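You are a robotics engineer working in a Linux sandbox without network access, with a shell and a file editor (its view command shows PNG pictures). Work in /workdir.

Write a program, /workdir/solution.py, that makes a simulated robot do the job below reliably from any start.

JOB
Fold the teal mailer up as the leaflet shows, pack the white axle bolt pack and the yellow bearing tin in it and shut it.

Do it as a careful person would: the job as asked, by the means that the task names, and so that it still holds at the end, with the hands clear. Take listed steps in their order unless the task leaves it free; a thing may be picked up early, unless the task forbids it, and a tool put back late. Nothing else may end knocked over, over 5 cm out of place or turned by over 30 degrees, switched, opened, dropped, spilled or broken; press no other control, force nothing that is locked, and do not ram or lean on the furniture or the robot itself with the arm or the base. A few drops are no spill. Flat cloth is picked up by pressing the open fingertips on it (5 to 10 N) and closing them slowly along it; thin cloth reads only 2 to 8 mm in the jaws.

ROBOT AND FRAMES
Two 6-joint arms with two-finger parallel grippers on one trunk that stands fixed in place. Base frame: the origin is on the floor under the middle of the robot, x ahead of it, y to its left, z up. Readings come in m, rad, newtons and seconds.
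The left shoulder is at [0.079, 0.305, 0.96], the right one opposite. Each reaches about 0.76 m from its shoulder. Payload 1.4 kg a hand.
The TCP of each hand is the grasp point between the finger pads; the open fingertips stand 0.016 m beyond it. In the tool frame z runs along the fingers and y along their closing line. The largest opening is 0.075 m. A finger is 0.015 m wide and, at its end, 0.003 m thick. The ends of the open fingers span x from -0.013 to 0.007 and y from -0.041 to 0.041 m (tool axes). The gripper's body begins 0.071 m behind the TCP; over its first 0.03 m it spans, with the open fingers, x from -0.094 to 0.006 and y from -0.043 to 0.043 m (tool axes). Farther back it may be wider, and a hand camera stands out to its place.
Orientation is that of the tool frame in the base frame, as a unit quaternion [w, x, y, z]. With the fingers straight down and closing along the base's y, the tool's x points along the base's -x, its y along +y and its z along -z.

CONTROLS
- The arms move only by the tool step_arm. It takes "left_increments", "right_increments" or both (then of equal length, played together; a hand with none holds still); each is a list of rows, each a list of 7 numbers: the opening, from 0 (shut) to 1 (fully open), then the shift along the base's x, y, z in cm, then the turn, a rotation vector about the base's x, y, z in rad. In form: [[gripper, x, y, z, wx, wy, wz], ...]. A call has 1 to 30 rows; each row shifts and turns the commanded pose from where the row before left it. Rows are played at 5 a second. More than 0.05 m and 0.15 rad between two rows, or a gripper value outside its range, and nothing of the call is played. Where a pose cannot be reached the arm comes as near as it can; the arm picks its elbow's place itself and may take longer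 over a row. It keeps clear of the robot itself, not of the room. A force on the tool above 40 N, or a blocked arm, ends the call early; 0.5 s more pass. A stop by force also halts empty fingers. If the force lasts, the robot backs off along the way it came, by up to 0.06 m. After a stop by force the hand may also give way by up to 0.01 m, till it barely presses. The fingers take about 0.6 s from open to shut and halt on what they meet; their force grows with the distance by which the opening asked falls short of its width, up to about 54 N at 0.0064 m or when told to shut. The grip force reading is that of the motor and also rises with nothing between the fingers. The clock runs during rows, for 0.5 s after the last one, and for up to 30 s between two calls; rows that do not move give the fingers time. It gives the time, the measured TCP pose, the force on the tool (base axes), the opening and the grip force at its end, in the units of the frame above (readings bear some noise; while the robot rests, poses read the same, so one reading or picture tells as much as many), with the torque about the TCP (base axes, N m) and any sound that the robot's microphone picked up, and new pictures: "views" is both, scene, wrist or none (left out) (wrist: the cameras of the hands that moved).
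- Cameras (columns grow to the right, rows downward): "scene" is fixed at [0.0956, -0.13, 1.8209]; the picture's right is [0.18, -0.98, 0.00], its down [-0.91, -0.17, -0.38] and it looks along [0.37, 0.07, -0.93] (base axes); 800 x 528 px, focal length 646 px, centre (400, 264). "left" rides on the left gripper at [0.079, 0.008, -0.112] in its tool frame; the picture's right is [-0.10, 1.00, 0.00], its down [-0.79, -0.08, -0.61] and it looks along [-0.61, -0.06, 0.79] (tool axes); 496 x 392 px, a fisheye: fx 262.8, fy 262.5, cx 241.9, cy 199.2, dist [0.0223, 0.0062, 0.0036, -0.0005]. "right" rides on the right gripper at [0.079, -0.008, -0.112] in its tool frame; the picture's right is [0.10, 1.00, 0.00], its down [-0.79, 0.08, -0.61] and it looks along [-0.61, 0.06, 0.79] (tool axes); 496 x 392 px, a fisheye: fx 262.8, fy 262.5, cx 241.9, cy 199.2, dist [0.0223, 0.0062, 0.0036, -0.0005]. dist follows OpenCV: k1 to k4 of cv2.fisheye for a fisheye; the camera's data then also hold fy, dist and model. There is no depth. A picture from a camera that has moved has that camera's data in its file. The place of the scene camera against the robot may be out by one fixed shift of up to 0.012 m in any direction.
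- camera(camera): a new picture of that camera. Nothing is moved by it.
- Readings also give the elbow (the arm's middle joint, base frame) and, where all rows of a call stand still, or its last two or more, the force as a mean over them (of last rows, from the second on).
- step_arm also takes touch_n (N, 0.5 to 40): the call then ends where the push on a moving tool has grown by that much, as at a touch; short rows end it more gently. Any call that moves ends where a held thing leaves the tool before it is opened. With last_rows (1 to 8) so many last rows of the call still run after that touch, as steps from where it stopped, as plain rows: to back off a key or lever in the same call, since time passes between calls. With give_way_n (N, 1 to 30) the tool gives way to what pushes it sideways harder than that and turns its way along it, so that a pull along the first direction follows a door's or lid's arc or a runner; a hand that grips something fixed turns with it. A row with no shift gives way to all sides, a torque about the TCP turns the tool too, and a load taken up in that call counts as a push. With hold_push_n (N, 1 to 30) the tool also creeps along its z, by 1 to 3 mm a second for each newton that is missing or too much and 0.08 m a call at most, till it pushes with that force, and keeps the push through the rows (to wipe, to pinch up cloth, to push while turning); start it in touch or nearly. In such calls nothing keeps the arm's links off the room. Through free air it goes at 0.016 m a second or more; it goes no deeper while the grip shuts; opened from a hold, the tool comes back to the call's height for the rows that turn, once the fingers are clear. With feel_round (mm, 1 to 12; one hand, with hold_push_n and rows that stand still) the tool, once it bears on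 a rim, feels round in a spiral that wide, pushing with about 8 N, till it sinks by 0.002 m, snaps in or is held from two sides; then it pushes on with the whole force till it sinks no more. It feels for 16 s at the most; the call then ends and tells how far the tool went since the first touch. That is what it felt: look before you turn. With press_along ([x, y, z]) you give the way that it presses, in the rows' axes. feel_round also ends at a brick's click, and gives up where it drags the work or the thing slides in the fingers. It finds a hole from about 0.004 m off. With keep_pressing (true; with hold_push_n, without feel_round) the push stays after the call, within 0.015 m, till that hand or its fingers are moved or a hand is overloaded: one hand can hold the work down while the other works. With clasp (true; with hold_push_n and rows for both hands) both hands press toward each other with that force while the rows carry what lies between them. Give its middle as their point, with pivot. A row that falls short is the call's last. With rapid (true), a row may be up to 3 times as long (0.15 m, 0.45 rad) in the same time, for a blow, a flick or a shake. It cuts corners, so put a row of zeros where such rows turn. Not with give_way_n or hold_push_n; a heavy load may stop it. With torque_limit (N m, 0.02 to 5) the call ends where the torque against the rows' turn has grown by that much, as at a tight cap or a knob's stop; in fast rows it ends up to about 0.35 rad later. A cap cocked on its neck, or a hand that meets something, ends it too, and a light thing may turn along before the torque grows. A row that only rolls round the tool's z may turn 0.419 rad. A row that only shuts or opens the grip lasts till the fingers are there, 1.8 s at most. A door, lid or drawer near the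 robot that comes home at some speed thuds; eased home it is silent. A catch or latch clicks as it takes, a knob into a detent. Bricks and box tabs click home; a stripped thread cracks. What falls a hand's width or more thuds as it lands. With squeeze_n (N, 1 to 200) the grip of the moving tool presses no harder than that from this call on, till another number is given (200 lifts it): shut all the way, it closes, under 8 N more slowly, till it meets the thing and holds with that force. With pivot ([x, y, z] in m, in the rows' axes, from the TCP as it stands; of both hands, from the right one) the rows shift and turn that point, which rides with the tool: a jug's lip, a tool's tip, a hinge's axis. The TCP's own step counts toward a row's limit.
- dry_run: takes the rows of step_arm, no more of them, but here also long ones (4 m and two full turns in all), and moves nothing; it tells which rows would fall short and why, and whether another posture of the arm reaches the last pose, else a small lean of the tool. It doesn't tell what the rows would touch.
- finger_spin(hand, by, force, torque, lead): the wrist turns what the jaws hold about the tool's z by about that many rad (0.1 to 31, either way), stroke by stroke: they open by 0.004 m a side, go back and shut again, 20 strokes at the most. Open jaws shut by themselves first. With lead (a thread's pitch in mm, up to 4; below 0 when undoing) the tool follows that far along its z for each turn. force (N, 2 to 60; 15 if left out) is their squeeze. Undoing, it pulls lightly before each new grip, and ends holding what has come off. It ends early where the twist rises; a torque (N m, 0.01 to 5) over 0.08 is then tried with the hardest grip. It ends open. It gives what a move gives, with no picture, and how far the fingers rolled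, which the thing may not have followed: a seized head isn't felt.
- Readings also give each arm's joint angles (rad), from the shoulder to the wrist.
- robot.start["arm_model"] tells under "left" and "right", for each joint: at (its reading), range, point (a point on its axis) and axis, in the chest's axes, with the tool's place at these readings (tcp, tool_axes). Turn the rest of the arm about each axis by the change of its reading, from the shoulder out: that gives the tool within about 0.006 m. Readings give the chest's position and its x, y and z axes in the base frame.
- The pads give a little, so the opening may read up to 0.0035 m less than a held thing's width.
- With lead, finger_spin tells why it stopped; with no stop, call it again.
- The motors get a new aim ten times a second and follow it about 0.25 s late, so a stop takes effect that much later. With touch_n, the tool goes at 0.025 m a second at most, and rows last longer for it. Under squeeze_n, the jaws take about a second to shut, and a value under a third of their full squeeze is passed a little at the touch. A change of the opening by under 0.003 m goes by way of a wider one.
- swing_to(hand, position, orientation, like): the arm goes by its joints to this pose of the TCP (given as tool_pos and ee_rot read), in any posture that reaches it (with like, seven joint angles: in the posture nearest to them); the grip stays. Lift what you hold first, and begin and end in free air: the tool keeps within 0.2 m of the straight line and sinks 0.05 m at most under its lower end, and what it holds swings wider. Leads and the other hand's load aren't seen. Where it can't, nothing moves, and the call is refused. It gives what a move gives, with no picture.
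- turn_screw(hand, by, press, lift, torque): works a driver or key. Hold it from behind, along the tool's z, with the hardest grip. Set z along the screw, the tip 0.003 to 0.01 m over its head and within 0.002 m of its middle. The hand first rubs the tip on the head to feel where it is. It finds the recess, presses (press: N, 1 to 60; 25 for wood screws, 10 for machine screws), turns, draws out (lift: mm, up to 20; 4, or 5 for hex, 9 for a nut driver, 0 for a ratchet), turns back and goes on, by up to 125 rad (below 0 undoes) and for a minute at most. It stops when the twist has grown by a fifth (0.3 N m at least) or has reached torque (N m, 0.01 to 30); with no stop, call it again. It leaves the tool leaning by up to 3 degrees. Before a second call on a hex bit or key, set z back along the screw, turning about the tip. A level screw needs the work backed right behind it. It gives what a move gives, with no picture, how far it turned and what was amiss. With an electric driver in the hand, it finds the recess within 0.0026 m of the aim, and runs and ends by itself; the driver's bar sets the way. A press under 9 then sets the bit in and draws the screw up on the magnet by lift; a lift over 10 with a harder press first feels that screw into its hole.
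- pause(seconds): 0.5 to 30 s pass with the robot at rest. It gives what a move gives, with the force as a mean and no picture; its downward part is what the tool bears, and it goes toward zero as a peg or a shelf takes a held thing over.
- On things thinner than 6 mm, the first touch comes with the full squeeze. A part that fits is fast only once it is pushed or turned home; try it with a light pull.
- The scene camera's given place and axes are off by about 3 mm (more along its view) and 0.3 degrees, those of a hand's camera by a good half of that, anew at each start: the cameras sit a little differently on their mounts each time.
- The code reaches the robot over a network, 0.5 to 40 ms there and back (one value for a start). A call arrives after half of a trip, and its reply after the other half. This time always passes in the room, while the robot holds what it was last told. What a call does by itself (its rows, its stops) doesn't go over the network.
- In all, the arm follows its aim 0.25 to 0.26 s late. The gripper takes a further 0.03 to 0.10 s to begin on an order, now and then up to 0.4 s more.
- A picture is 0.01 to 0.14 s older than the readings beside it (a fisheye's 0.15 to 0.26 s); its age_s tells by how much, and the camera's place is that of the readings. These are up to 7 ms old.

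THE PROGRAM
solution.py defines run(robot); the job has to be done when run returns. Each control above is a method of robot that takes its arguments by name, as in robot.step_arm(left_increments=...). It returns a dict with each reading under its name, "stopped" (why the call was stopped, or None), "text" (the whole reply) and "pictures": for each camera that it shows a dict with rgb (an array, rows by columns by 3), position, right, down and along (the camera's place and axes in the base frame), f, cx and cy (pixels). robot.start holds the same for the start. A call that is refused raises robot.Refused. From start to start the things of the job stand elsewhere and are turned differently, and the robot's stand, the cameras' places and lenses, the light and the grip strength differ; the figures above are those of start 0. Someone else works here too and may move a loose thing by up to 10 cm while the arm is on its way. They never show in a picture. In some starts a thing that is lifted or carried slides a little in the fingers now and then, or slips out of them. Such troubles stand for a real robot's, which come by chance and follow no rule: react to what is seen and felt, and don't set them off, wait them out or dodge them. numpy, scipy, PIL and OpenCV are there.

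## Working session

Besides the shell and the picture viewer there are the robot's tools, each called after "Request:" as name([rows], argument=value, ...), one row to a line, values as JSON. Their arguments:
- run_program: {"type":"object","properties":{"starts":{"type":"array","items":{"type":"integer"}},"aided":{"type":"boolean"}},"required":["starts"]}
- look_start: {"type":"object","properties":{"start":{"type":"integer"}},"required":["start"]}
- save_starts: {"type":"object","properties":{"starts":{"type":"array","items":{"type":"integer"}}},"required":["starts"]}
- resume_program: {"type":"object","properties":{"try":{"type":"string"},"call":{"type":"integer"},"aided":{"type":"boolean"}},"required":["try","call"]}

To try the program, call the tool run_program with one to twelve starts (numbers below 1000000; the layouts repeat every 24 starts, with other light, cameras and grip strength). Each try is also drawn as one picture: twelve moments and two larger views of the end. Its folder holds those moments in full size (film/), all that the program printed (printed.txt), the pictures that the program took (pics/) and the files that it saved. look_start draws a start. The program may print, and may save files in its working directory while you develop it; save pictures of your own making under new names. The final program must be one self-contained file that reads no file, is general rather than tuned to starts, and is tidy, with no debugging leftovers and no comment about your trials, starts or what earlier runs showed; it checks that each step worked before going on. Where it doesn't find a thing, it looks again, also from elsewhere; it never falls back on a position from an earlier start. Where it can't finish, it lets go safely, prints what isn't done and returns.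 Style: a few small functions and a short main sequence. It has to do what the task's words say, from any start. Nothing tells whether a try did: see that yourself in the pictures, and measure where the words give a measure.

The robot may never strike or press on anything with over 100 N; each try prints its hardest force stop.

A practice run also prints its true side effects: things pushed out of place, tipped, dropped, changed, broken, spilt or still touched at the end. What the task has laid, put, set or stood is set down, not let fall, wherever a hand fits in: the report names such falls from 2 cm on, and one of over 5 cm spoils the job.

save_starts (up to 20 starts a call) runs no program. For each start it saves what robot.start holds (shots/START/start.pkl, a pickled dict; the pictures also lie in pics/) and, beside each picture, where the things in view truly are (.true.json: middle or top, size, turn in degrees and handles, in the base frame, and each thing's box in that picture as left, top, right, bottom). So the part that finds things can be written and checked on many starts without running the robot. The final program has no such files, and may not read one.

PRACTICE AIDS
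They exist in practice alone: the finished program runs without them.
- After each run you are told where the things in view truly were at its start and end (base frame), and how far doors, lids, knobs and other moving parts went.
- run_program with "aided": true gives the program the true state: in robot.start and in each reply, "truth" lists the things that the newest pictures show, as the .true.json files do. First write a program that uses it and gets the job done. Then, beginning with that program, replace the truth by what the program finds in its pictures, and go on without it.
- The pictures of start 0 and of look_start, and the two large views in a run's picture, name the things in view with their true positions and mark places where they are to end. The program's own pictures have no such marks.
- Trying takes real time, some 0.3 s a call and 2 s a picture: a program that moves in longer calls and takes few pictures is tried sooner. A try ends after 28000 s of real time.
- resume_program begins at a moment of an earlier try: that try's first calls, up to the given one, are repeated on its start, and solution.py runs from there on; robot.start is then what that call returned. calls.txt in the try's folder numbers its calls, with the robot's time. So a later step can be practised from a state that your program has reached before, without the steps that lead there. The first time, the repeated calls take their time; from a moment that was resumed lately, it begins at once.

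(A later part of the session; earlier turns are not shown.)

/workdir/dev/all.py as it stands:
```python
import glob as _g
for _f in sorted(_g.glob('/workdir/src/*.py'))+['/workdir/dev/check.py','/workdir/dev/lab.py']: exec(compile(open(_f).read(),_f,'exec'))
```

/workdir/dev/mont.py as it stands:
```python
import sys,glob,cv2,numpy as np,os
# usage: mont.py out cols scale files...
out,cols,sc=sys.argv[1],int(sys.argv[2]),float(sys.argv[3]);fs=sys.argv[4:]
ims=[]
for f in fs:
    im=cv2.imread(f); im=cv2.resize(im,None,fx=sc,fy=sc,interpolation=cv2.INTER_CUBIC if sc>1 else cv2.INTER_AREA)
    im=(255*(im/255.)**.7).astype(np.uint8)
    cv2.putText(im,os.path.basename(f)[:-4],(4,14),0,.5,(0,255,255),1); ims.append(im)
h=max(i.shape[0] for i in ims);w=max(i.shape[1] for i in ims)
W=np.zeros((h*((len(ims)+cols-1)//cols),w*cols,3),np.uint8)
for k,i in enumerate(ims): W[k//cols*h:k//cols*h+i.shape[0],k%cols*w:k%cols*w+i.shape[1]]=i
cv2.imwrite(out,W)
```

```bash
cd /workdir; for s in 57 58 59 60 61 63 64 66 76 99; do echo "-- $s $(head -1 runs/063_start$s/log.txt)"; sed -n '/== shut/,$p' runs/063_start$s/log.txt | grep -v -E "pressed|home|upright|shut:|==" | sed -E 's/ (rw|rfe|ri|rt|ro|rbe|lw|lbe|lfe|lo|lt|li|back|front)[=~]-?[0-9]+//g' | cut -c1-130 | head -14; done
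```

```text
-- 57 spoiled () 73
#375 t717 pinched [0. 0. 0.]: r[30,14,162] w42 F[-2,0,-1]
  look377 l 0.82 moved(5,-4,-1) box(1,-5,-1) tuck:119(122) lid:7(5)
  look380 l 0.88 moved(-1,-3,-0) box(2,-2,-0) lid:45(39) tuck:119(119)
BOTCHED 73
#386 t742 end: box(6,-10,-3) lid=43 tuck=69
  look387 r 0.86 moved(0,-10,-4) box(6,-0,1) lid:90(43) front:89(85?)
-- 58 spoiled ('w',) 60
#435 t811 pinched [0. 5. 2.]: r[27,1,164] w44 F[0,-2,-3]
  look437 l 0.92 moved(2,1,0) box(0,-4,0) tuck:110(110) lid:15(14)
  look440 l 0.92 moved(-0,-2,0) box(0,-2,-1) lid:48(49) tuck:111(113)
BOTCHED 60
#446 t835 end: box(6,-13,-6) lid=36 tuck=64
  look447 r 0.77 moved(6,-12,-6) box(1,-1,0) lid:90(36) front:90(88)
-- 59 spoiled () 56
#410 t780 pinched [  0. -10.   7.]: r[31,13,162] w44 F[0,-1,-2]
  look412 l 0.90 moved(3,-3,-1) box(-2,-2,-0) tuck:118(120) lid:10(7)
  look415 l 0.90 moved(-1,0,0) box(-1,-2,-1) lid:46(41) tuck:118(121)
BOTCHED 56
#421 t805 end: box(2,-6,-3) lid=29 tuck=70
  look422 r 0.79 moved(-1,-2,-5) box(3,-4,2) lid:30(29) front:87(88)
  look423 r 0.88 moved(0,-0,-0) box(3,-4,2) lid:31(29) tuck:65(70)
  | 429 stopped in row 8 (right hand): the held thing left the tool; the commanded pose is now the measured one
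  | 430 stopped in row 2 (right hand): the held thing left the tool; the commanded pose is now the measured one
#431 t823 pinched [  0. -19.  13.]: r[32,-23,126] w44 F[1,-2,-2]
  look433 l 0.33 FAIL moved(0,0,0) box(-4,-28,1) tuck:34(129) lid:38(9)
#437 t833 end: box(-4,-27,1) lid=14 tuck=74
  look438 r 0.58 moved(-7,0,0) box(3,-27,1) lid:36(14) front:86(88)
  look439 r 0.75 moved(-1,-22,-1) box(4,-6,2) lid:36(14) tuck:65(74)
-- 60 spoiled () 52
#378 t714 pinched [0. 0. 0.]: r[32,6,164] w45 F[2,-4,-1]
  look380 l 0.81 moved(3,-5,-1) box(-1,-2,-0) tuck:113(117) lid:9(6)
  | 381 stopped in row 4 (right hand): the held thing left the tool; the commanded pose is now the measured one
  look384 l 0.88 moved(-1,-3,-0) box(-0,-1,-1) lid:45(43) tuck:116(118)
BOTCHED 52
#390 t740 end: box(3,-7,-4) lid=27 tuck=67
  look391 r 0.91 moved(1,-3,-5) box(3,-4,1) lid:26(27) front:87(87)
  look392 r 0.91 moved(0,-1,-0) box(2,-3,2) lid:27(27) tuck:65(67)
#398 t755 pinched [  0. -12.  15.]: r[34,-26,132] w47 F[4,0,-1]
  look400 l 0.44 FAIL moved(0,0,0) box(1,-37,1,t2,z3) tuck:44(120) lid:32(5)
#404 t764 end: box(11,-39,5) lid=9 tuck=74
  look405 r 0.33 FAIL moved(0,0,0) box(11,-39,5) lid:31(9) front:87(87)
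  look407 r 0.70 moved(7,1,-4) box(2,-9,-0) lid:16(9) front:86(87)
  look408 r 0.71 moved(0,-0,-0) box(2,-9,-0) lid:16(9) tuck:65(74)
-- 61 spoiled ('w',) 73
#385 t715 pinched [0. 0. 0.]: r[33,8,157] w44 F[-3,2,0]
  look387 l 0.77 moved(9,-12,-3) box(-3,-5,0) tuck:118(127) lid:9(3)
  look390 l 0.88 moved(-2,-4,-1) box(2,-3,-1) lid:45(37) tuck:119(125)
BOTCHED 73
#396 t740 end: box(10,-16,-8) lid=44 tuck=71
  look397 r 0.81 moved(5,-16,-7) box(5,1,-0) lid:84(44) front:89(85?)
-- 63 spoiled ('w',) 0
#401 t753 pinched [0. 0. 0.]: r[30,3,166] w44 F[1,-2,-3]
  look403 l 0.85 moved(3,2,-0) box(-0,-2,0) tuck:110(109) lid:14(13)
  look406 l 0.90 moved(-0,-2,-0) box(-1,-1,-1) lid:48(49) tuck:109(111)
#408 t762 in: r[25,-57,66] w44 F[0,2,-6] box(-1,-1,-1) tuck=109 lid=73
#418 t788 end: box(6,-10,-2) tuck=88 lid=91
  look419 r 0.91 moved(3,-9,-2) box(2,-1,0) lid:85(91) front:91(85?)
-- 64 spoiled () 60
#388 t725 pinched [0. 0. 0.]: r[31,7,162] w44 F[1,-2,-2]
  look390 l 0.92 moved(4,-3,-1) box(-6,0,0) tuck:116(117) lid:12(9)
  look393 l 0.90 moved(-1,2,1) box(-5,-2,-0) lid:50(46) tuck:116(114)
BOTCHED 60
#399 t750 end: box(1,-9,-4) lid=34 tuck=66
  look400 r 0.76 moved(2,-7,-6) box(-1,-3,2) lid:89(34) front:91(88)
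-- 66 spoiled ('w',) 73
#405 t768 pinched [ 0. -9.  5.]: r[31,10,164] w44 F[0,-1,-3]
  look407 l 0.92 moved(3,-4,-1) box(1,-2,-0) tuck:112(117) lid:9(6)
  look410 l 0.91 moved(-1,-2,0) box(2,0,-0) lid:48(43) tuck:115(118)
BOTCHED 73
#416 t793 end: box(7,-5,-3) lid=44 tuck=65
  look417 r 0.86 moved(2,-7,-3) box(5,2,0) lid:90(44) front:87(85?)
-- 76 spoiled () 60
#386 t723 pinched [0. 0. 0.]: r[32,10,160] w44 F[0,-2,-3]
  look388 l 0.84 moved(3,2,-0) box(-2,-6,-0) tuck:118(120) lid:12(9)
  look391 l 0.90 moved(-1,-2,-0) box(-2,-4,-0) lid:46(43) tuck:119(120)
BOTCHED 60
#397 t748 end: box(3,-9,-3) lid=34 tuck=70
  look398 r 0.77 moved(2,-2,-6) box(1,-7,3) lid:33(34) front:86(87)
  look399 r 0.91 moved(0,0,0) box(1,-7,3) lid:35(34) tuck:67(70)
  | 405 stopped in row 6 (right hand): the held thing left the tool; the commanded pose is now the measured one
  | 406 stopped in row 2 (right hand): the held thing left the tool; the commanded pose is now the measured one
#407 t766 pinched [  0. -19.  12.]: r[30,-26,125] w45 F[-3,-1,-2]
  look409 l 0.73 moved(0,-13,1) box(-4,-9,-1) tuck:25(129) lid:42(18)
#413 t775 end: box(-1,-7,2) lid=24 tuck=66
  look414 r 0.87 moved(-2,-0,2) box(1,-7,1) lid:23(24) front:87(87)
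  look415 r 0.87 moved(-0,-0,0) box(1,-7,1) lid:23(24) tuck:65(66)
-- 99 spoiled () 0
#432 t818 pinched [0. 0. 0.]: r[33,12,162] w44 F[1,-2,-1]
  look434 l 0.82 moved(2,-2,-1) box(-1,-7,-1) tuck:119(122) lid:11(6)
  look437 l 0.91 moved(-2,-2,0) box(1,-5,-1) lid:47(40) tuck:120(122)
#439 t827 in: r[30,-55,63] w44 F[1,1,-3] box(1,-5,-1) tuck=116 lid=73
#449 t854 end: box(2,-8,-2) lid=91 tuck=89
  look450 r 0.81 moved(-1,-5,-2) box(3,-3,-1) lid:90(91) front:90(85?)
```

```bash
cd /workdir; cat src/30_vision.py | sed -n 95,250p
```

```text
                d = unit(b - a)
                place.append([*(a + t * (b - a)), 0])
                along.append([*d, 0])
                out.append([hand * d[1], -hand * d[0], 0])
                owner.append(k)
    return np.array(place), np.array(along), np.array(out), np.array(owner), flat


EDGE_PLACE, EDGE_ALONG, EDGE_OUT, EDGE_OWNER, FLAT = build_outline()
CARRIES = np.eye(len(NAMES), dtype=bool)
for child, name in enumerate(NAMES[1:], 1):
    CARRIES[:, child] |= CARRIES[:, NAMES.index(PANELS[name][0])]


def panel_at(places):
    """The panel at each place of the flat blank, or -1."""
    cell = np.rint((2 * places[:, :2] + (500, 300)).clip(0, 999)).astype(int)
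    return FLAT[cell[:, 1], cell[:, 0]]


def placed_panels(view, box, folds):
    """The pose of each panel's face that is turned to the camera, and which face it is (1: inner)."""
    poses = [box @ T for T in panel_poses(folds).values()]
    faces = np.array([np.sign((view.camera[:3, 3] - T[:3, 3]) @ T[:3, 2]) for T in poses])
    return np.array([T @ shift(0, 0, f * CARD / 2) for T, f in zip(poses, faces)]), faces


def cast(view, poses, pixels):
    """The panel that each pixel shows, or -1."""
    rays = view.rays(pixels)
    seen, depth = np.full(len(rays), -1), np.full(len(rays), np.inf)
    for k, T in enumerate(poses):
        eye, way = apply(inverse(T), view.camera[:3, 3]), rays @ T[:3, :3]
        t = -eye[2] / np.where(way[:, 2] == 0, 1e-9, way[:, 2])
        hit = (t > 0) & (t < depth) & (panel_at(eye + t[:, None] * way) == k)
        seen[hit], depth[hit] = k, t[hit]
    return seen


def visible_edges(view, box, folds):
    """The border points in sight: place, pixel, pixel normal, panel, and the panel beyond (-1: none)."""
    poses, faces = placed_panels(view, box, folds)
    R = poses[EDGE_OWNER, :3, :3]
    place = np.einsum("nij,nj->ni", R, EDGE_PLACE) + poses[EDGE_OWNER, :3, 3]
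    pixel = view.pixels(place)
    along, out = (view.pixels(place + np.einsum("nij,nj->ni", R, way)) - pixel for way in (EDGE_ALONG, EDGE_OUT))
    normal = along[:, ::-1] * (1, -1) / (np.linalg.norm(along, axis=1, keepdims=True) + 1e-9)
    normal *= np.sign((normal * out).sum(1, keepdims=True))
    keep = view.sample(view.hidden, pixel, 1) == 0
    place, pixel, normal, owner = place[keep], pixel[keep], normal[keep], EDGE_OWNER[keep]
    if not keep.any():
        return place, pixel, normal, owner, owner
    inner, beyond, farther = cast(view, poses, np.vstack([pixel + d * normal for d in (-1.5, 2, 6)])).reshape(3, -1)
    beyond = np.where(beyond < 0, farther, beyond)
    facing = poses[:, :3, 2] * faces[:, None]
    alike = (beyond >= 0) & (faces[owner] == faces[beyond]) & ((facing[owner] * facing[beyond]).sum(1) > cos(25))
    keep = (inner == owner) & ~alike
    return place[keep], pixel[keep], normal[keep], owner[keep], beyond[keep]


def edge_strengths(view, pixel, normal, beyond, reach):
    """How much each step along the normals, up to reach pixels, looks like the border: 0 to 1."""
    line = pixel[:, None] + np.arange(-reach - 3, reach + 4)[:, None] * normal[:, None]
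    teal, light = view.sample(view.teal, line), view.sample(view.light, line)
    covered = view.sample(view.hidden, line, 1) > 0
    inside, outside = teal[:, :-6], teal[:, 6:]
    rim = (teal[:, 2:-4] - teal[:, 4:-2]) / .12 * (outside < .09)
    step = abs(light[:, 2:-4] - light[:, 4:-2] + light[:, 1:-5] - light[:, 5:-1]) / .4 * (outside > .09)
    strength = np.where(beyond[:, None] < 0, rim, step) * (inside > .12) * ~(covered[:, :-6] | covered[:, 6:])
    return strength.clip(0, None)


def find_edges(view, pixel, normal, beyond, reach):
    """How far along its normal each border point truly lies, and the trust in it."""
    strength = edge_strengths(view, pixel, normal, beyond, reach)
    steps = np.arange(-reach, reach + 1)
    peak = (strength >= np.roll(strength, 1, 1)) & (strength >= np.roll(strength, -1, 1))
    best = (np.minimum(strength, 1) * peak * (1 - .5 * abs(steps) / reach) + .01 * strength).argmax(1)
    a, b, c = (strength[np.arange(len(best)), (best + d).clip(0, 2 * reach)] for d in (-1, 0, 1))
    offset = steps[best] + ((c - a) / (2 * np.maximum(2 * b - a - c, 1e-6))).clip(-.5, .5)
    return offset, np.where(b > .25, np.minimum(b, 1), 0) * np.where(beyond < 0, 1, .5)


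def blurred(view, box, folds, pixel):
    """Which pixels lie by a panel that is seen edge-on, so that its cut edge hides the outline."""
    poses = placed_panels(view, box, folds)[0][EDGE_OWNER]
    place = np.einsum("nij,nj->ni", poses[:, :3, :3], EDGE_PLACE) + poses[:, :3, 3]
    sight = place - view.camera[:3, 3]
    edge_on = abs((sight * poses[:, :3, 2]).sum(1)) < sin(12) * np.linalg.norm(sight, axis=1)
    return KDTree(view.pixels(place[edge_on])).query(pixel)[0] < 5 if edge_on.any() else np.zeros(len(pixel), bool)


def fit_mailer(view, believed, box, folds, spread, loose, reaches):
    """Draws the model, from the pose box, onto the picture's edges.

    spread is the covariance of its shift and turn from the believed pose, loose tells how far each crease may be off.
    Gives the box, the folds, the share of outline points that fit, and what the picture tells of the box.
    """
    folds, creases = dict(folds), [NAMES.index(n) for n in loose]
    prior = block_diag(np.linalg.inv(spread), *[d ** -2. for d in loose.values()])
    moved = np.r_[difference(box, believed), np.zeros(len(loose))]
    for reach in reaches:
        place, pixel, normal, owner, beyond = visible_edges(view, box, folds)
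        if len(place) < 12:
            return box, folds, 0.0, np.zeros((6, 6))
        offset, trust = find_edges(view, pixel, normal, beyond, reach)
        trust = trust * np.where(beyond < 0, 1, min(1, (6 / reach) ** 2))
        pull = np.stack([((view.pixels(place + e) - pixel) * normal).sum(1) for e in np.eye(3)], 1)
        columns = [pull, np.radians(np.cross(place - box[:3, 3], pull))]
        poses = panel_poses(folds)
        for k in creases:
            _, crease, out, _ = PANELS[NAMES[k]]
            T = box @ poses[NAMES[k]]
            swing = np.cross(T[:3, :3] @ (out[1], -out[0], 0), place - apply(T, [*crease, 0]))
            columns.append(np.radians((swing * pull).sum(1) * CARRIES[k, owner])[:, None])
        J, change = np.hstack(columns), np.zeros(len(prior))
        for scale in np.geomspace(reach, max(reach / 5, .8), 6):
            weight = trust / (1 + ((offset - J @ change) / scale) ** 2) ** 2 / (3 * scale) ** 2
            known = (J.T * weight) @ J + prior
            change = np.linalg.solve(known, (J.T * weight) @ offset - prior @ moved)
        moved += change
        box = nudged(box, change[:6])
        for k, d in zip(creases, change[6:]):
            folds[NAMES[k]] = folds.get(NAMES[k], 0) + d
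    fits = (trust > 0) & (abs(offset - J @ change) < np.maximum(1.6, 1.5 * np.linalg.norm(pull, axis=1)))
    telling = (beyond < 0) & (fits | ~blurred(view, box, folds, pixel))
    share = fits[telling].sum() / (telling.sum() + 10)
    return box, folds, share, np.linalg.inv(np.linalg.inv(known)[:6, :6]) - prior[:6, :6]


def cover(view, box, folds):
    """By how many the teal pixels under the model outnumber the others."""
    shape = np.zeros_like(view.hidden)
    for k, T in enumerate(panel_poses(folds).values()):
        cv2.fillPoly(shape, [np.int32(view.pixels(apply(box @ T, EDGE_PLACE[EDGE_OWNER == k])).round())], 1)
    under = (shape > 0) & (view.hidden == 0)
    return 2 * np.count_nonzero(view.teal[under] > .09) - np.count_nonzero(under)


def support(view, box, folds, name):
    """How well the picture shows the borders of a panel and of those that it carries."""
    _, pixel, normal, owner, beyond = visible_edges(view, box, folds)
    own = CARRIES[NAMES.index(name), owner]
    if not own.any():
        return 0
    return (edge_strengths(view, pixel[own], normal[own], beyond[own], 3).max(1).clip(0, 1) - .45).sum()


def scan_crease(view, box, folds, name, expected, sharp):
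    """The crease's angle that explains the picture best; the expected one where it shows no difference."""
    def score(angle):
        trial = {**folds, name: angle}
        return cover(view, box, trial) / 30 + (sharp and support(view, box, trial, name)) - abs(angle - expected) / 30

    angles = expected + np.arange(-120, 121, 3 if sharp else 6)
    return max(angles[(angles > -25) & (angles < (93 if name in ("front", "back") else 120))], key=score)
```

```bash
cd /workdir; python3 dev/mont.py /tmp/m.png 3 1 runs/063_start57/fit387.jpg runs/063_start58/fit447.jpg runs/063_start99/fit450.jpg runs/063_start59/fit433.jpg runs/063_start76/fit409.jpg runs/063_start59/fit438.jpg; cat dev/relook.py dev/reg.py
```

```text
# replays saved looks offline (dev only)
exec(open('/workdir/dev/all.py').read())
class _R:
    def __init__(s,reply,pic): s.start=reply;s.pic=pic
    def camera(s,camera): return s.pic
class Replay(Cell):
    def note(s,cam,view,seen,folds,share): s.last=(view,seen,folds,share)
def relook(f,loose=None,doubted=None,folds={}):
    cam,lo,do,(state,spread,fo,reply),pic,tf,B=pickle.load(open(f,'rb'))
    c=Replay(Arms(_R(reply,pic)));c.state,c.spread,c.folds=state,spread,{**fo,**folds};c.cam=cam
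    lo=lo if loose is None else loose;do=do if doubted is None else doubted
    t=pic.get('truth') or [];t=t['things'] if isinstance(t,dict) else t
    fresh={TRUE_NAMES.get(q['name'][12:]) for q in t};c.tf=tf
    c.ok=c.look(cam,lo,do);D=inverse(c.box)@B if B is not None else np.eye(4);c.err=(D[0,3],D[1,3],yaw_of(D));fo=c.last[2]
    c.text=f"{f[-22:-4]} {cam[0]} {c.last[3]:.2f} box({D[0,3]:.0f},{D[1,3]:.0f},{yaw_of(D):.0f}) "+' '.join(f"{short(n)}:{fo.get(n,0):.0f}({tf.get(n,0):.0f}{'' if n in fresh else '?'})" for n in {**dict.fromkeys(do),**lo})
    return c
# replays the looks that scored under a limit; prints old and new share
exec(open('/workdir/dev/relook.py').read())
import sys,re
lim=float(sys.argv[1]);part=int(sys.argv[2]);k=0
for d in sorted(sum([glob.glob(f'/workdir/runs/{r}_start*') for r in sys.argv[3:]],[])):
    for l in open(d+'/log.txt'):
        m=re.match(r'  look(\d+) . ([\d.]+)',l)
        if m and float(m[2])<lim and os.path.exists(f:=f'{d}/look{int(m[1]):03d}.pkl'):
            k+=1
            if k%2==part: c=relook(f);print(m[2],'->',c.text.replace('_start','/').replace('/look',' '),flush=True)
```

View /tmp/m.png

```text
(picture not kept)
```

```bash
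cd /workdir; sed -n '/== fold_back/,$p' runs/063_start56/log.txt | cut -c1-170 | head -90
```

```text
== fold_back from call 215 place [424. -11. -91.]
  look218 l 0.90 moved(1,-2,-0) box(2,-3,1) front:83(85)
  look224 l 0.91 moved(2,4,1) box(3,2,-1) front:86(85)
#226 t375 under: l[-55,-63,65] w2 F[0,-1,1] r[86,189,27] w0 F[-2,3,-1]
#229 t379 free: l[-45,-64,103] w36 F[1,0,2] r[85,190,27] w0 F[-1,2,-1] box(-5,3,1,t12,z14) front=84 back=1 lid=0 rw=2
#234 t400 raised: l[-25,10,1] w0 F[0,3,-19] r[88,41,132] w0 F[-2,-6,0] box(-7,5,2) back=101 lid=3 rw=22
  look238 l 0.63 moved(-6,6,3) box(-1,-0,-1) back:53(53) front:85(84) lid:1(1)
#245 t437 held: l[-187,-8,2] w75 F[0,3,-17] r[83,-10,41] w0 F[-3,-4,-7] box(-1,-1,-1) back~53 lid=11 rw=9 lw=1 rbe=-28 front~84
  look250 s 0.89 moved(-1,-2,-1) box(0,1,0) back:90(53?) lid:1(11?)
  look251 r 0.90 moved(-0,-1,-0) box(1,2,0) front:85(84?) back:90(53?) rfe:2(-4) rbe:-15(-13)
== build_side right from call 251 place [ 405.   28. -104.]
  look254 l 0.84 moved(-0,1,-0) box(1,1,0) front:83(83)
  look260 l 0.75 moved(-3,-3,-0) box(2,5,0) front:86(86)
  look261 r 0.70 moved(1,1,-0) box(1,4,0) front:86(86) back:89(86) rfe:-0(-4) rbe:-16(-13?)
#265 t478 held: r[63,-46,27] w0 F[-1,-2,0] box(1,4,0) front=86 rfe=162
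  look268 r 0.82 moved(0,0,0) box(1,3,0) rfe:95(97) front:87(86)
#272 t504 held: r[62,46,37] w0 F[-1,2,0] box(2,4,0) back=69 rbe=147
  look275 r 0.88 moved(0,0,-0) box(2,4,0) rbe:91(87) back:72(71)
#279 t517 ears: l[-42,-63,33] w2 F[4,3,-20] r[198,3,84] w0 F[0,-1,3] box(2,4,0) rw=9 rbe=86 rfe=97 lid~2 back=88 front=86 lbe=-13 lfe=-4
#283 t524 down: l[-60,-69,32] w2 F[9,2,-26] r[200,-16,20] w0 F[-5,0,1] box(-17,-3,2) ro=6 rt=5 ri=4 rfe=97 rbe=86 back=86 front=88
#285 t529 up: r[67,-30,87] w62 F[-1,0,-2] box(-17,-2,1) ro=0 rt=-0 ri=-0 rfe=97 rbe=86 back=85 front=88
#287 t536 rolled: r[84,-27,27] w24 F[-1,2,0] box(-16,-2,1) ro=0 rt=-0 ri=-0 rfe=78 rbe=86 back=85 front=88
  | 288 stopped in row 2 (left hand): the force on the tool passed its limit at 40 N (the readings are from after the stop); the commanded
#288 t536 seat -8: r[82,-21,31] w3 F[-4,0,-3]
#290 t538 seat -16: r[84,-20,28] w6 F[-8,2,-11] box(-15,1,3,t1,z2) ro=0 rt=-0 ri=-0
#291 t541 seat 4: r[83,-18,29] w2 F[7,0,-4]
  | 292 right hand out of reach, approached as far as the arm can: row 8 (row 8: the arm would meet the other arm; short by 0.004 m and 0.
#293 t543 seat -20: r[84,-18,25] w6 F[-9,1,-11] box(-17,3,3) ro=0 rt=-0 ri=-0
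  | 294 left hand out of reach, approached as far as the arm can: row 6 (row 6: the arm would meet the other arm; short by 0.005 m and 0.0
#295 t548 seat 6: r[85,-16,29] w3 F[7,0,-3]
  | 296 right hand out of reach, approached as far as the arm can: row 9 (row 9: the arm would meet the other arm; short by 0.003 m and 0.
#297 t550 seat -22: r[88,-15,24] w8 F[-10,1,-15] box(-12,5,3) ro=1 rt=-0 ri=-0
  | 298 left hand out of reach, approached as far as the arm can: row 1 (row 1: the arm would meet the other arm; short by 0.005 m and 0.0
#299 t554 seat 6: r[87,-14,28] w3 F[7,0,-3]
  | 300 right hand out of reach, approached as far as the arm can: row 9 (row 9: the arm would meet the other arm; short by 0.006 m and 0.
#301 t556 seat -24: r[90,-15,23] w8 F[-11,2,-14] box(-10,6,3) ro=1 rt=-0 ri=-0
  | 302 left hand out of reach, approached as far as the arm can: row 1 (row 1: the arm would meet the other arm; short by 0.003 m and 0.0
  | 303 right hand out of reach, approached as far as the arm can: row 1 (row 1: the arm would meet the other arm; short by 0.023 m and 0.
  | 304 left hand out of reach, approached as far as the arm can: row 1 (row 1: the arm would meet the other arm; short by 0.036 m and 0.1
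#308 t562 side: box(26,-18,1) rw=9 rbe=86 rfe=78 lid~2 back~83 front~88 lbe=-13 lfe=-3
Traceback (most recent call last):
  File "/workdir/dev/lab.py", line 106, in lab
    log(f'== {f.__name__}',*[getattr(x,'name',x) for x in a],'from call',c.base+len(c.spy.log),'place',c.place.round());f(c,*a);c.snap();c.save()
                                                                                                                        ~^^^^^^
  File "/workdir/src/60_fold.py", line 293, in build_side
    raise Trouble(f"the {hand} wall's tabs did not click home")
<run_path>.Trouble: the right wall's tabs did not click home
```

```bash
cd /workdir; ls runs/063_start56/pics/*.png | tail -12 | tr '\n' ' '; sed -n 278,284p runs/063_start56/calls.txt; grep -h -E "ears:|down: l" runs/06[13]_*/log.txt | sed -E 's/ (rw|rfe|ri|rt|rbe|lw|lbe|lfe|lt|li|back|front|lid)[=~]-?[0-9]+//g; s/^#[0-9]+ t[0-9]+ //' | grep down | awk '{print $2,$4,$5,$7,$8,$9}' | paste - - | column -t | cut -c1-200; sed -n '/== fold_flaps/,$p' runs/063_start62/log.txt | cut -c1-160 | head -40
```

```text
runs/063_start56/pics/304_right.png runs/063_start56/pics/309_right.png runs/063_start56/pics/312_right.png runs/063_start56/pics/316_right.png runs/063_start56/pics/320_right.png runs/063_start56/pics/322_right.png runs/063_start56/pics/325_right.png runs/063_start56/pics/328_right.png runs/063_start56/pics/331_right.png runs/063_start56/pics/335_right.png runs/063_start56/pics/339_right.png runs/063_start56/pics/346_scene.png 278 516.7 s step_arm
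279 516.7 s camera
280 519.5 s step_arm
281 521.1 s step_arm
282 523.8 s step_arm
283 523.9 s camera
284 529.0 s step_arm
== fold_flaps from call 321 place [406.  -3. -91.]
  look324 r 0.77 moved(-1,-1,-0) box(-4,-0,-1) front:88(86)
  look330 r 0.87 moved(-2,1,-0) box(-3,3,-1) front:88(87)
  look331 s 0.95 moved(-1,1,-0) box(-2,2,-1) back:88(89) lid:-0(-1)
  look334 l 0.80 moved(-2,7,0) box(0,-5,-1) lw:-0(1) lid:-1(-1)
  look337 l 0.89 moved(1,-2,0) box(-1,-3,-1) lid:-1(-1?)
#341 t639 turned: l[-82,39,136] w2 F[1,1,-2] r[46,-66,40] w3 F[-1,1,-13] box(-1,-2,-1) lw=102 lid=5 back~89 tuck=-0
#345 t658 curled: l[-70,61,136] w19 F[7,1,-2] box(5,3,-4) lw=122 lid=3 back~84 tuck=-0
  look349 l 0.88 moved(4,7,-3) box(1,-3,-0) lw:77(72) lid:-2(1)
  look352 l 0.82 moved(1,-1,-0) box(-0,-3,-0) lid:-2(1?)
#356 t680 turned: l[-87,40,131] w0 F[4,0,0] r[46,-67,40] w2 F[-1,2,-12] box(-0,-3,-0) lw=104 lid=-1 back~85 tuck~-0
#360 t698 curled: l[-72,62,136] w19 F[9,2,-2] box(4,0,-2) lw=123 lid=-0 back~85 tuck=-0
  look364 l 0.80 moved(1,1,-0) box(1,-1,-1) lw:77(73) lid:-2(1)
  look367 l 0.81 moved(1,0,-0) box(1,-1,-1) lid:-2(1?)
#371 t718 turned: l[-88,41,130] w0 F[2,0,0] r[46,-66,40] w3 F[-1,0,-12] box(1,-1,-1) lw=99 lid=-1 back~85 tuck~-0
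#375 t738 curled: l[-73,62,137] w19 F[7,0,-2] box(2,0,-2) lw=123 lid=-0 back~85 tuck=-0
  look379 l 0.83 moved(0,0,-0) box(2,-1,-1) lw:77(73) lid:-2(1)
  look382 l 0.82 moved(0,0,-0) box(1,-1,-1) lid:-2(1?)
#386 t758 turned: l[-87,41,132] w0 F[2,0,0] r[46,-66,40] w3 F[-1,0,-12] box(0,-1,-1) lw=101 lid=-1 back~85 tuck~-0
#390 t777 curled: l[-71,64,137] w19 F[9,2,-3] box(4,1,-3) lw=124 lid=-0 back~85 tuck=-0
  look394 l 0.81 moved(0,0,-0) box(2,0,-2) lw:77(73) lid:-2(1)
  look397 l 0.82 moved(0,0,-0) box(1,-1,-1) lid:-2(1?)
                                                                 ~^^^^^^
  File "/workdir/src/70_shut.py", line 165, in fold_flaps
    fold_flap(cell, hand, hand + " wing", 82, lambda: fold_wing(cell, hand))
    ~~~~~~~~~^^^^^^^^^^^^^^^^^^^^^^^^^^^^^^^^^^^^^^^^^^^^^^^^^^^^^^^^^^^^^^^
  File "/workdir/src/70_shut.py", line 155, in fold_flap
    until(folded, fold, f"the {name} does not stay folded", 4)
    ~~~~~^^^^^^^^^^^^^^^^^^^^^^^^^^^^^^^^^^^^^^^^^^^^^^^^^^^^^
  File "/workdir/src/50_touch.py", line 69, in until
    raise Trouble(what)
<run_path>.Trouble: the left wing does not stay folded
bash: column: command not found
```

```bash
cd /workdir; grep -h -E "turned: l\[-[0-9]+,[0-9]|curled: l" runs/06[13]_*/log.txt | sed -E 's/ (back|tuck)[=~]-?[0-9]+//g; s/^#[0-9]+ t[0-9]+ //; s/ r\[[^]]*\] w[0-9]+ F\[[^]]*\]//' | paste - - | cut -c1-200; echo; grep -h -E "curled: r" runs/06[13]_*/log.txt | sed -E 's/ (back|tuck)[=~]-?[0-9]+//g; s/^#[0-9]+ t[0-9]+ //' | paste - - ; echo;  grep -H -E "down: l" runs/06[13]_*/log.txt | grep "box" | sed -E 's/ (rw|rfe|ri|rt|rbe|lw|lbe|lfe|lt|li|back|front|lid)[=~]-?[0-9]+//g; s/:#[0-9]+ t[0-9]+ down://; s/runs.0..._start//; s/runs.06._start//; s/.log.txt//; s/ w[0-9]+//g' | paste - - | cut -c1-220
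```

```text
turned: l[-83,37,136] w2 F[2,0,-1] box(-1,-2,0) lw=104 lid=0	curled: l[-63,49,133] w19 F[2,1,-1] box(-0,0,-1) lw=150 lid=-0
turned: l[-83,39,137] w2 F[3,0,-1] box(2,0,0) lw=104 lid=1	curled: l[-59,51,134] w19 F[3,1,-1] box(2,1,-1) lw=154 lid=-1
turned: l[-80,38,134] w2 F[2,1,-2] box(1,-0,0) lw=103 lid=1	curled: l[-57,50,131] w18 F[3,2,-2] box(2,2,-1) lw=153 lid=-1
turned: l[-81,37,136] w2 F[2,1,-1] box(-2,-2,0) lw=104 lid=0	curled: l[-60,47,132] w19 F[4,2,-1] box(-2,-1,-1) lw=152 lid=-1
turned: l[-81,37,135] w2 F[2,0,-1] box(-1,-3,1) lw=103 lid=0	curled: l[-56,51,135] w18 F[2,0,-1] box(0,-1,-0) lw=156 lid=-1
turned: l[-82,38,139] w2 F[3,1,-2] box(-1,-5,0) lw=104 lid=0	curled: l[-60,49,135] w19 F[3,1,-2] box(1,-3,-1) lw=152 lid=-1
turned: l[-81,41,136] w2 F[2,-1,-1] box(-1,-1,1) lw=105 lid=1	curled: l[-56,52,133] w18 F[3,2,0] box(-1,0,-0) lw=156 lid=-1
turned: l[-80,38,136] w2 F[2,0,0] box(1,-3,1) lw=104 lid=1	curled: l[-57,48,133] w19 F[3,1,-1] box(1,-1,-0) lw=154 lid=0
turned: l[-79,36,135] w2 F[2,1,-2] box(2,-2,-0) lw=104 lid=3	curled: l[-67,57,134] w19 F[7,1,-2] box(9,4,-3) lw=123 lid=2
turned: l[-86,35,131] w0 F[3,1,0] box(1,-3,0) lw=106 lid=-0	curled: l[-59,48,131] w18 F[2,1,-1] box(1,-3,0) lw=152 lid=1
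turned: l[-82,37,139] w2 F[3,0,-1] box(4,-1,0) lw=103 lid=1	curled: l[-61,50,137] w19 F[3,3,-1] box(4,0,-1) lw=151 lid=-0
turned: l[-81,40,136] w2 F[3,-1,0] box(0,0,-0) lw=105 lid=-1	curled: l[-54,47,132] w19 F[2,2,0] box(0,0,-0) lw=156 lid=-2
turned: l[-80,37,136] w2 F[2,-1,-1] box(-3,-5,-1) lw=105 lid=0	curled: l[-57,52,133] w16 F[1,-2,0] box(-1,-1,-2) lw=153 lid=1
turned: l[-82,40,138] w2 F[3,1,-2] box(-1,-2,-0) lw=104 lid=2	curled: l[-59,51,135] w18 F[3,2,-1] box(1,-1,-0) lw=153 lid=0
turned: l[-82,38,140] w2 F[2,1,-1] box(0,-1,0) lw=104 lid=-0	curled: l[-56,49,138] w18 F[3,2,-1] box(1,-0,-1) lw=156 lid=-0
turned: l[-81,35,137] w2 F[1,1,-1] box(0,-3,-1) lw=103 lid=-0	curled: l[-63,48,136] w19 F[3,1,1] box(1,0,-2) lw=146 lid=-1
turned: l[-79,37,137] w2 F[3,0,-1] box(0,-0,-0) lw=106 lid=-0	curled: l[-54,46,132] w19 F[1,1,0] box(1,1,-0) lw=156 lid=-1
turned: l[-81,37,133] w2 F[2,1,-1] box(1,-3,-0) lw=104 lid=0	curled: l[-61,49,131] w19 F[3,2,-1] box(3,-2,-1) lw=150 lid=-0
turned: l[-82,39,136] w2 F[1,1,-2] box(-1,-2,-1) lw=102 lid=5	curled: l[-70,61,136] w19 F[7,1,-2] box(5,3,-4) lw=122 lid=3
turned: l[-87,40,131] w0 F[4,0,0] box(-0,-3,-0) lw=104 lid=-1	curled: l[-72,62,136] w19 F[9,2,-2] box(4,0,-2) lw=123 lid=-0
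turned: l[-88,41,130] w0 F[2,0,0] box(1,-1,-1) lw=99 lid=-1	curled: l[-73,62,137] w19 F[7,0,-2] box(2,0,-2) lw=123 lid=-0
turned: l[-87,41,132] w0 F[2,0,0] box(0,-1,-1) lw=101 lid=-1	curled: l[-71,64,137] w19 F[9,2,-3] box(4,1,-3) lw=124 lid=-0
turned: l[-80,37,141] w2 F[2,1,-1] box(1,1,1) lw=104 lid=-0	curled: l[-58,49,139] w19 F[3,2,0] box(1,2,-0) lw=152 lid=-2
turned: l[-81,38,136] w2 F[3,1,-1] box(-4,1,0) lw=104 lid=2	curled: l[-60,51,133] w19 F[4,1,-1] box(-4,3,-1) lw=152 lid=0
turned: l[-79,37,138] w2 F[1,1,-2] box(2,-3,-1) lw=104 lid=1	curled: l[-64,52,134] w19 F[4,2,0] box(2,-2,-2) lw=146 lid=1
turned: l[-81,40,141] w2 F[2,-1,-2] box(-4,-2,-0) lw=105 lid=0	curled: l[-54,49,137] w18 F[2,1,0] box(-4,-1,-0) lw=157 lid=-1
turned: l[-152,37,138] w0 F[14,0,-3] box(-40,15,-6,t2,z4) lw=90 lid=39	curled: l[-52,51,138] w18 F[1,1,0] box(-46,7,-0) lw=90 lid=23
turned: l[-109,35,131] w0 F[7,1,0] box(-1,3,-4,t1,z2) lw=90 lid=14	curled: l[-60,53,138] w18 F[6,2,-2] box(2,7,-6,t1,z2) lw=143 lid=5
turned: l[-80,41,138] w2 F[5,1,-1] box(-1,-4,-1) lw=104 lid=2	curled: l[-57,52,135] w18 F[3,2,-1] box(-1,-3,-1) lw=154 lid=-0

curled: r[55,47,132] w18 F[-3,1,0] box(-1,-3,1) rw=155 lid=-0	curled: r[62,48,132] w19 F[-3,1,-1] box(3,1,1) rw=150 lid=-0
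curled: r[65,51,131] w19 F[-4,1,-1] box(-4,1,2) rw=142 lid=2	curled: r[57,52,134] w18 F[-1,1,-1] box(-1,-1,1) rw=155 lid=-0
curled: r[63,50,132] w19 F[-3,2,-1] box(0,-4,2) rw=147 lid=0	curled: r[62,46,131] w19 F[-3,1,-1] box(-0,-5,1) rw=148 lid=0
curled: r[58,48,135] w18 F[-3,2,-1] box(-1,-4,1) rw=153 lid=-0	curled: r[57,48,133] w18 F[-2,2,-1] box(4,-5,1) rw=156 lid=0
curled: r[59,52,135] w18 F[-2,2,-1] box(2,1,1) rw=156 lid=2	curled: r[61,51,135] w18 F[-3,1,0] box(5,1,0) rw=151 lid=1
curled: r[59,45,136] w18 F[-3,1,0] box(1,-3,1) rw=153 lid=-2	curled: r[60,51,136] w18 F[-2,1,0] box(0,-4,1) rw=153 lid=-0
curled: r[57,51,137] w18 F[-3,1,-1] box(3,-1,1) rw=154 lid=0	curled: r[56,46,129] w19 F[-3,1,0] box(1,-1,1) rw=154 lid=-1
curled: r[58,50,135] w19 F[-1,1,0] box(1,-0,0) rw=155 lid=-0	curled: r[59,47,137] w19 F[-3,1,0] box(1,1,0) rw=153 lid=-0
curled: r[59,49,136] w19 F[-3,1,-1] box(3,-1,0) rw=154 lid=0	curled: r[59,46,133] w18 F[-3,2,-1] box(1,-1,1) rw=154 lid=-1
curled: r[56,49,134] w18 F[-3,2,0] box(-4,-3,1) rw=155 lid=1	curled: r[60,55,135] w18 F[-3,2,-1] box(2,1,1) rw=155 lid=0
curled: r[61,47,132] w19 F[-2,2,0] box(-2,-6,1) rw=152 lid=-1	curled: r[68,58,138] w19 F[-7,2,-3] box(-9,-2,3) rw=122 lid=2
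curled: r[58,50,137] w19 F[-2,1,0] box(-1,-7,0) rw=154 lid=1	

46 l[-62,-70,29] F[11,3,-26] r[196,-15,12] F[-5,-2,0] box(-18,-2,3) ro=5	46 l[-199,-16,17] F[3,-2,1] r[47,-63,26] F[-7,3,-20] box(7,4,-1) lo=9
47 l[-59,-65,29] F[10,2,-23] r[201,-15,13] F[-3,-2,-1] box(-9,1,3) ro=6	47 l[-197,-12,17] F[3,-1,0] r[52,-65,27] F[-8,4,-21] box(9,3,-1) lo=10
48 l[-58,-67,27] F[11,4,-25] r[200,-17,14] F[-5,-1,1] box(-14,-2,2) ro=6	48 l[-194,-15,15] F[3,-1,1] r[51,-66,27] F[-5,2,-20] box(6,1,-1) lo=11
49 l[-60,-68,32] F[10,3,-25] r[198,-13,15] F[-4,-1,0] box(-16,-4,2) ro=7	49 l[-197,-15,15] F[4,-1,1] r[59,-61,31] F[-9,3,-22] box(12,4,-2) lo=8
50 l[-58,-69,31] F[10,3,-26] r[196,-19,10] F[-4,-2,1] box(-15,-6,2) ro=6	50 l[-198,-15,15] F[4,-2,-1] r[54,-63,30] F[-12,5,-22] box(11,-0,-1) lo=9
51 l[-61,-66,33] F[13,5,-25] r[198,-19,13] F[-5,-1,0] box(-15,-4,2) ro=6	51 l[-197,-13,17] F[3,-2,1] r[54,-62,30] F[-8,4,-21] box(11,0,-2) lo=9
52 l[-61,-67,30] F[10,4,-28] r[199,-17,14] F[-5,-1,0] box(-18,-4,2) ro=5	52 l[-197,-13,16] F[3,-2,0] r[53,-65,29] F[-8,5,-19] box(9,-3,-1) lo=9
53 l[-62,-67,34] F[13,4,-26] r[198,-13,15] F[-4,-1,0] box(-16,-2,2) ro=6	53 l[-195,-15,17] F[4,-1,1] r[48,-63,29] F[-6,2,-18] box(11,-0,-1) lo=10
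54 l[-61,-71,27] F[12,5,-26] r[201,-12,18] F[-4,-1,0] box(-15,-3,2) ro=6	54 l[-195,-18,14] F[2,-1,1] r[51,-60,31] F[-6,2,-20] box(9,6,-1) lo=10
55 l[-60,-65,35] F[9,4,-23] r[199,-17,14] F[-4,-2,1] box(-9,1,1) ro=6	55 l[-201,-12,17] F[5,-2,2] r[56,-64,32] F[-8,3,-25] box(17,5,-1) lo=6
65 l[-61,-67,32] F[11,3,-27] r[199,-15,18] F[-5,-1,1] box(-15,-0,2) ro=6	65 l[-195,-14,15] F[3,-1,0] r[55,-68,32] F[-8,1,-24] box(12,-1,-2) lo=8
75 l[-63,-65,31] F[10,3,-26] r[197,-15,18] F[-4,-1,0] box(-19,-4,2) ro=6	75 l[-200,-9,15] F[4,-2,1] r[56,-64,33] F[-10,7,-21] box(10,-3,-2) lo=8
56 l[-60,-69,32] F[9,2,-26] r[200,-16,20] F[-5,0,1] box(-17,-3,2) ro=6	57 l[-65,-68,29] F[11,4,-26] r[201,-9,19] F[-4,-1,1] box(-17,-3,3) ro=4
57 l[-199,-12,14] F[4,-2,0] r[54,-62,33] F[-9,4,-22] box(13,3,-1) lo=7	58 l[-59,-64,33] F[10,4,-24] r[193,-14,11] F[-3,-1,1] box(-14,-1,2) ro=7
58 l[-198,-12,18] F[2,0,0] r[49,-62,25] F[-7,4,-21] box(9,4,-1) lo=9	59 l[-62,-70,30] F[9,3,-23] r[201,-12,16] F[-4,-1,1] box(-16,-3,2) ro=5
59 l[-202,-14,16] F[3,1,-1] r[58,-62,34] F[-9,4,-23] box(14,5,-2) lo=6	60 l[-59,-67,30] F[10,3,-26] r[198,-16,14] F[-4,-1,1] box(-16,2,2) ro=6
60 l[-198,-12,16] F[4,-2,1] r[57,-63,32] F[-9,4,-24] box(14,4,-1) lo=7	61 l[-61,-66,34] F[11,4,-24] r[197,-13,15] F[-5,-2,2] box(-14,-1,1) ro=6
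61 l[-199,-18,14] F[3,-2,1] r[50,-64,31] F[-7,3,-18] box(9,2,-2) lo=10	62 l[-63,-69,27] F[12,4,-25] r[198,-12,14] F[-6,-1,0] box(-17,-2,2) ro=5
62 l[-199,-16,13] F[4,-1,0] r[46,-64,31] F[-7,4,-21] box(6,2,-1) lo=9	63 l[-61,-66,34] F[10,4,-25] r[199,-17,14] F[-5,-1,0] box(-17,0,2) ro=5
63 l[-196,-12,20] F[3,-1,0] r[53,-65,30] F[-9,5,-20] box(11,2,-2) lo=9	64 l[-57,-69,26] F[11,4,-25] r[198,-18,13] F[-5,-1,0] box(-21,1,3) ro=5
64 l[-196,-12,13] F[2,-1,1] r[51,-66,28] F[-6,3,-20] box(6,-1,-1) lo=9	66 l[-59,-68,28] F[9,4,-22] r[201,-11,18] F[-3,-1,1] box(-12,-3,2) ro=6
66 l[-200,-16,14] F[2,0,1] r[51,-61,32] F[-6,3,-20] box(6,5,-1) lo=10	76 l[-59,-66,32] F[11,5,-24] r[201,-15,14] F[-5,-1,0] box(-19,-2,2) ro=5
76 l[-197,-10,18] F[4,-2,0] r[59,-64,29] F[-9,5,-22] box(11,1,-2) lo=8	99 l[-60,-62,33] F[8,3,-24] r[201,-15,16] F[-3,0,1] box(-16,-1,2) ro=6
99 l[-197,-11,17] F[3,-2,0] r[53,-63,33] F[-7,3,-18] box(7,-0,-1) lo=10	
```

```bash
cd /workdir; python3 - <<'E'
import glob,json,re,os
def pic_at(run,call):
    calls=[l.split() for l in open(run+'/calls.txt') if l[0].isdigit()]
    cams=[int(c[0]) for c in calls if c[3]=='camera']
    pics=sorted(glob.glob(run+'/pics/*.png'))
    pics=[p for p in pics if not os.path.basename(p).startswith('000')]
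    return pics[len(pics)-len(cams)+cams.index(call)]
out=[pic_at('runs/063_start62',341),pic_at('runs/063_start62',345),pic_at('runs/061_start75',338),pic_at('runs/063_start56',279),pic_at('runs/063_start56',283),'runs/063_start56/fit275.jpg']
print(out);os.system('python3 dev/mont.py /tmp/m.png 3 1 '+' '.join(out))
E
```

```text
['runs/063_start62/pics/378_left.png', 'runs/063_start62/pics/383_left.png', 'runs/061_start75/pics/374_left.png', 'runs/063_start56/pics/316_right.png', 'runs/063_start56/pics/320_right.png', 'runs/063_start56/fit275.jpg']
```

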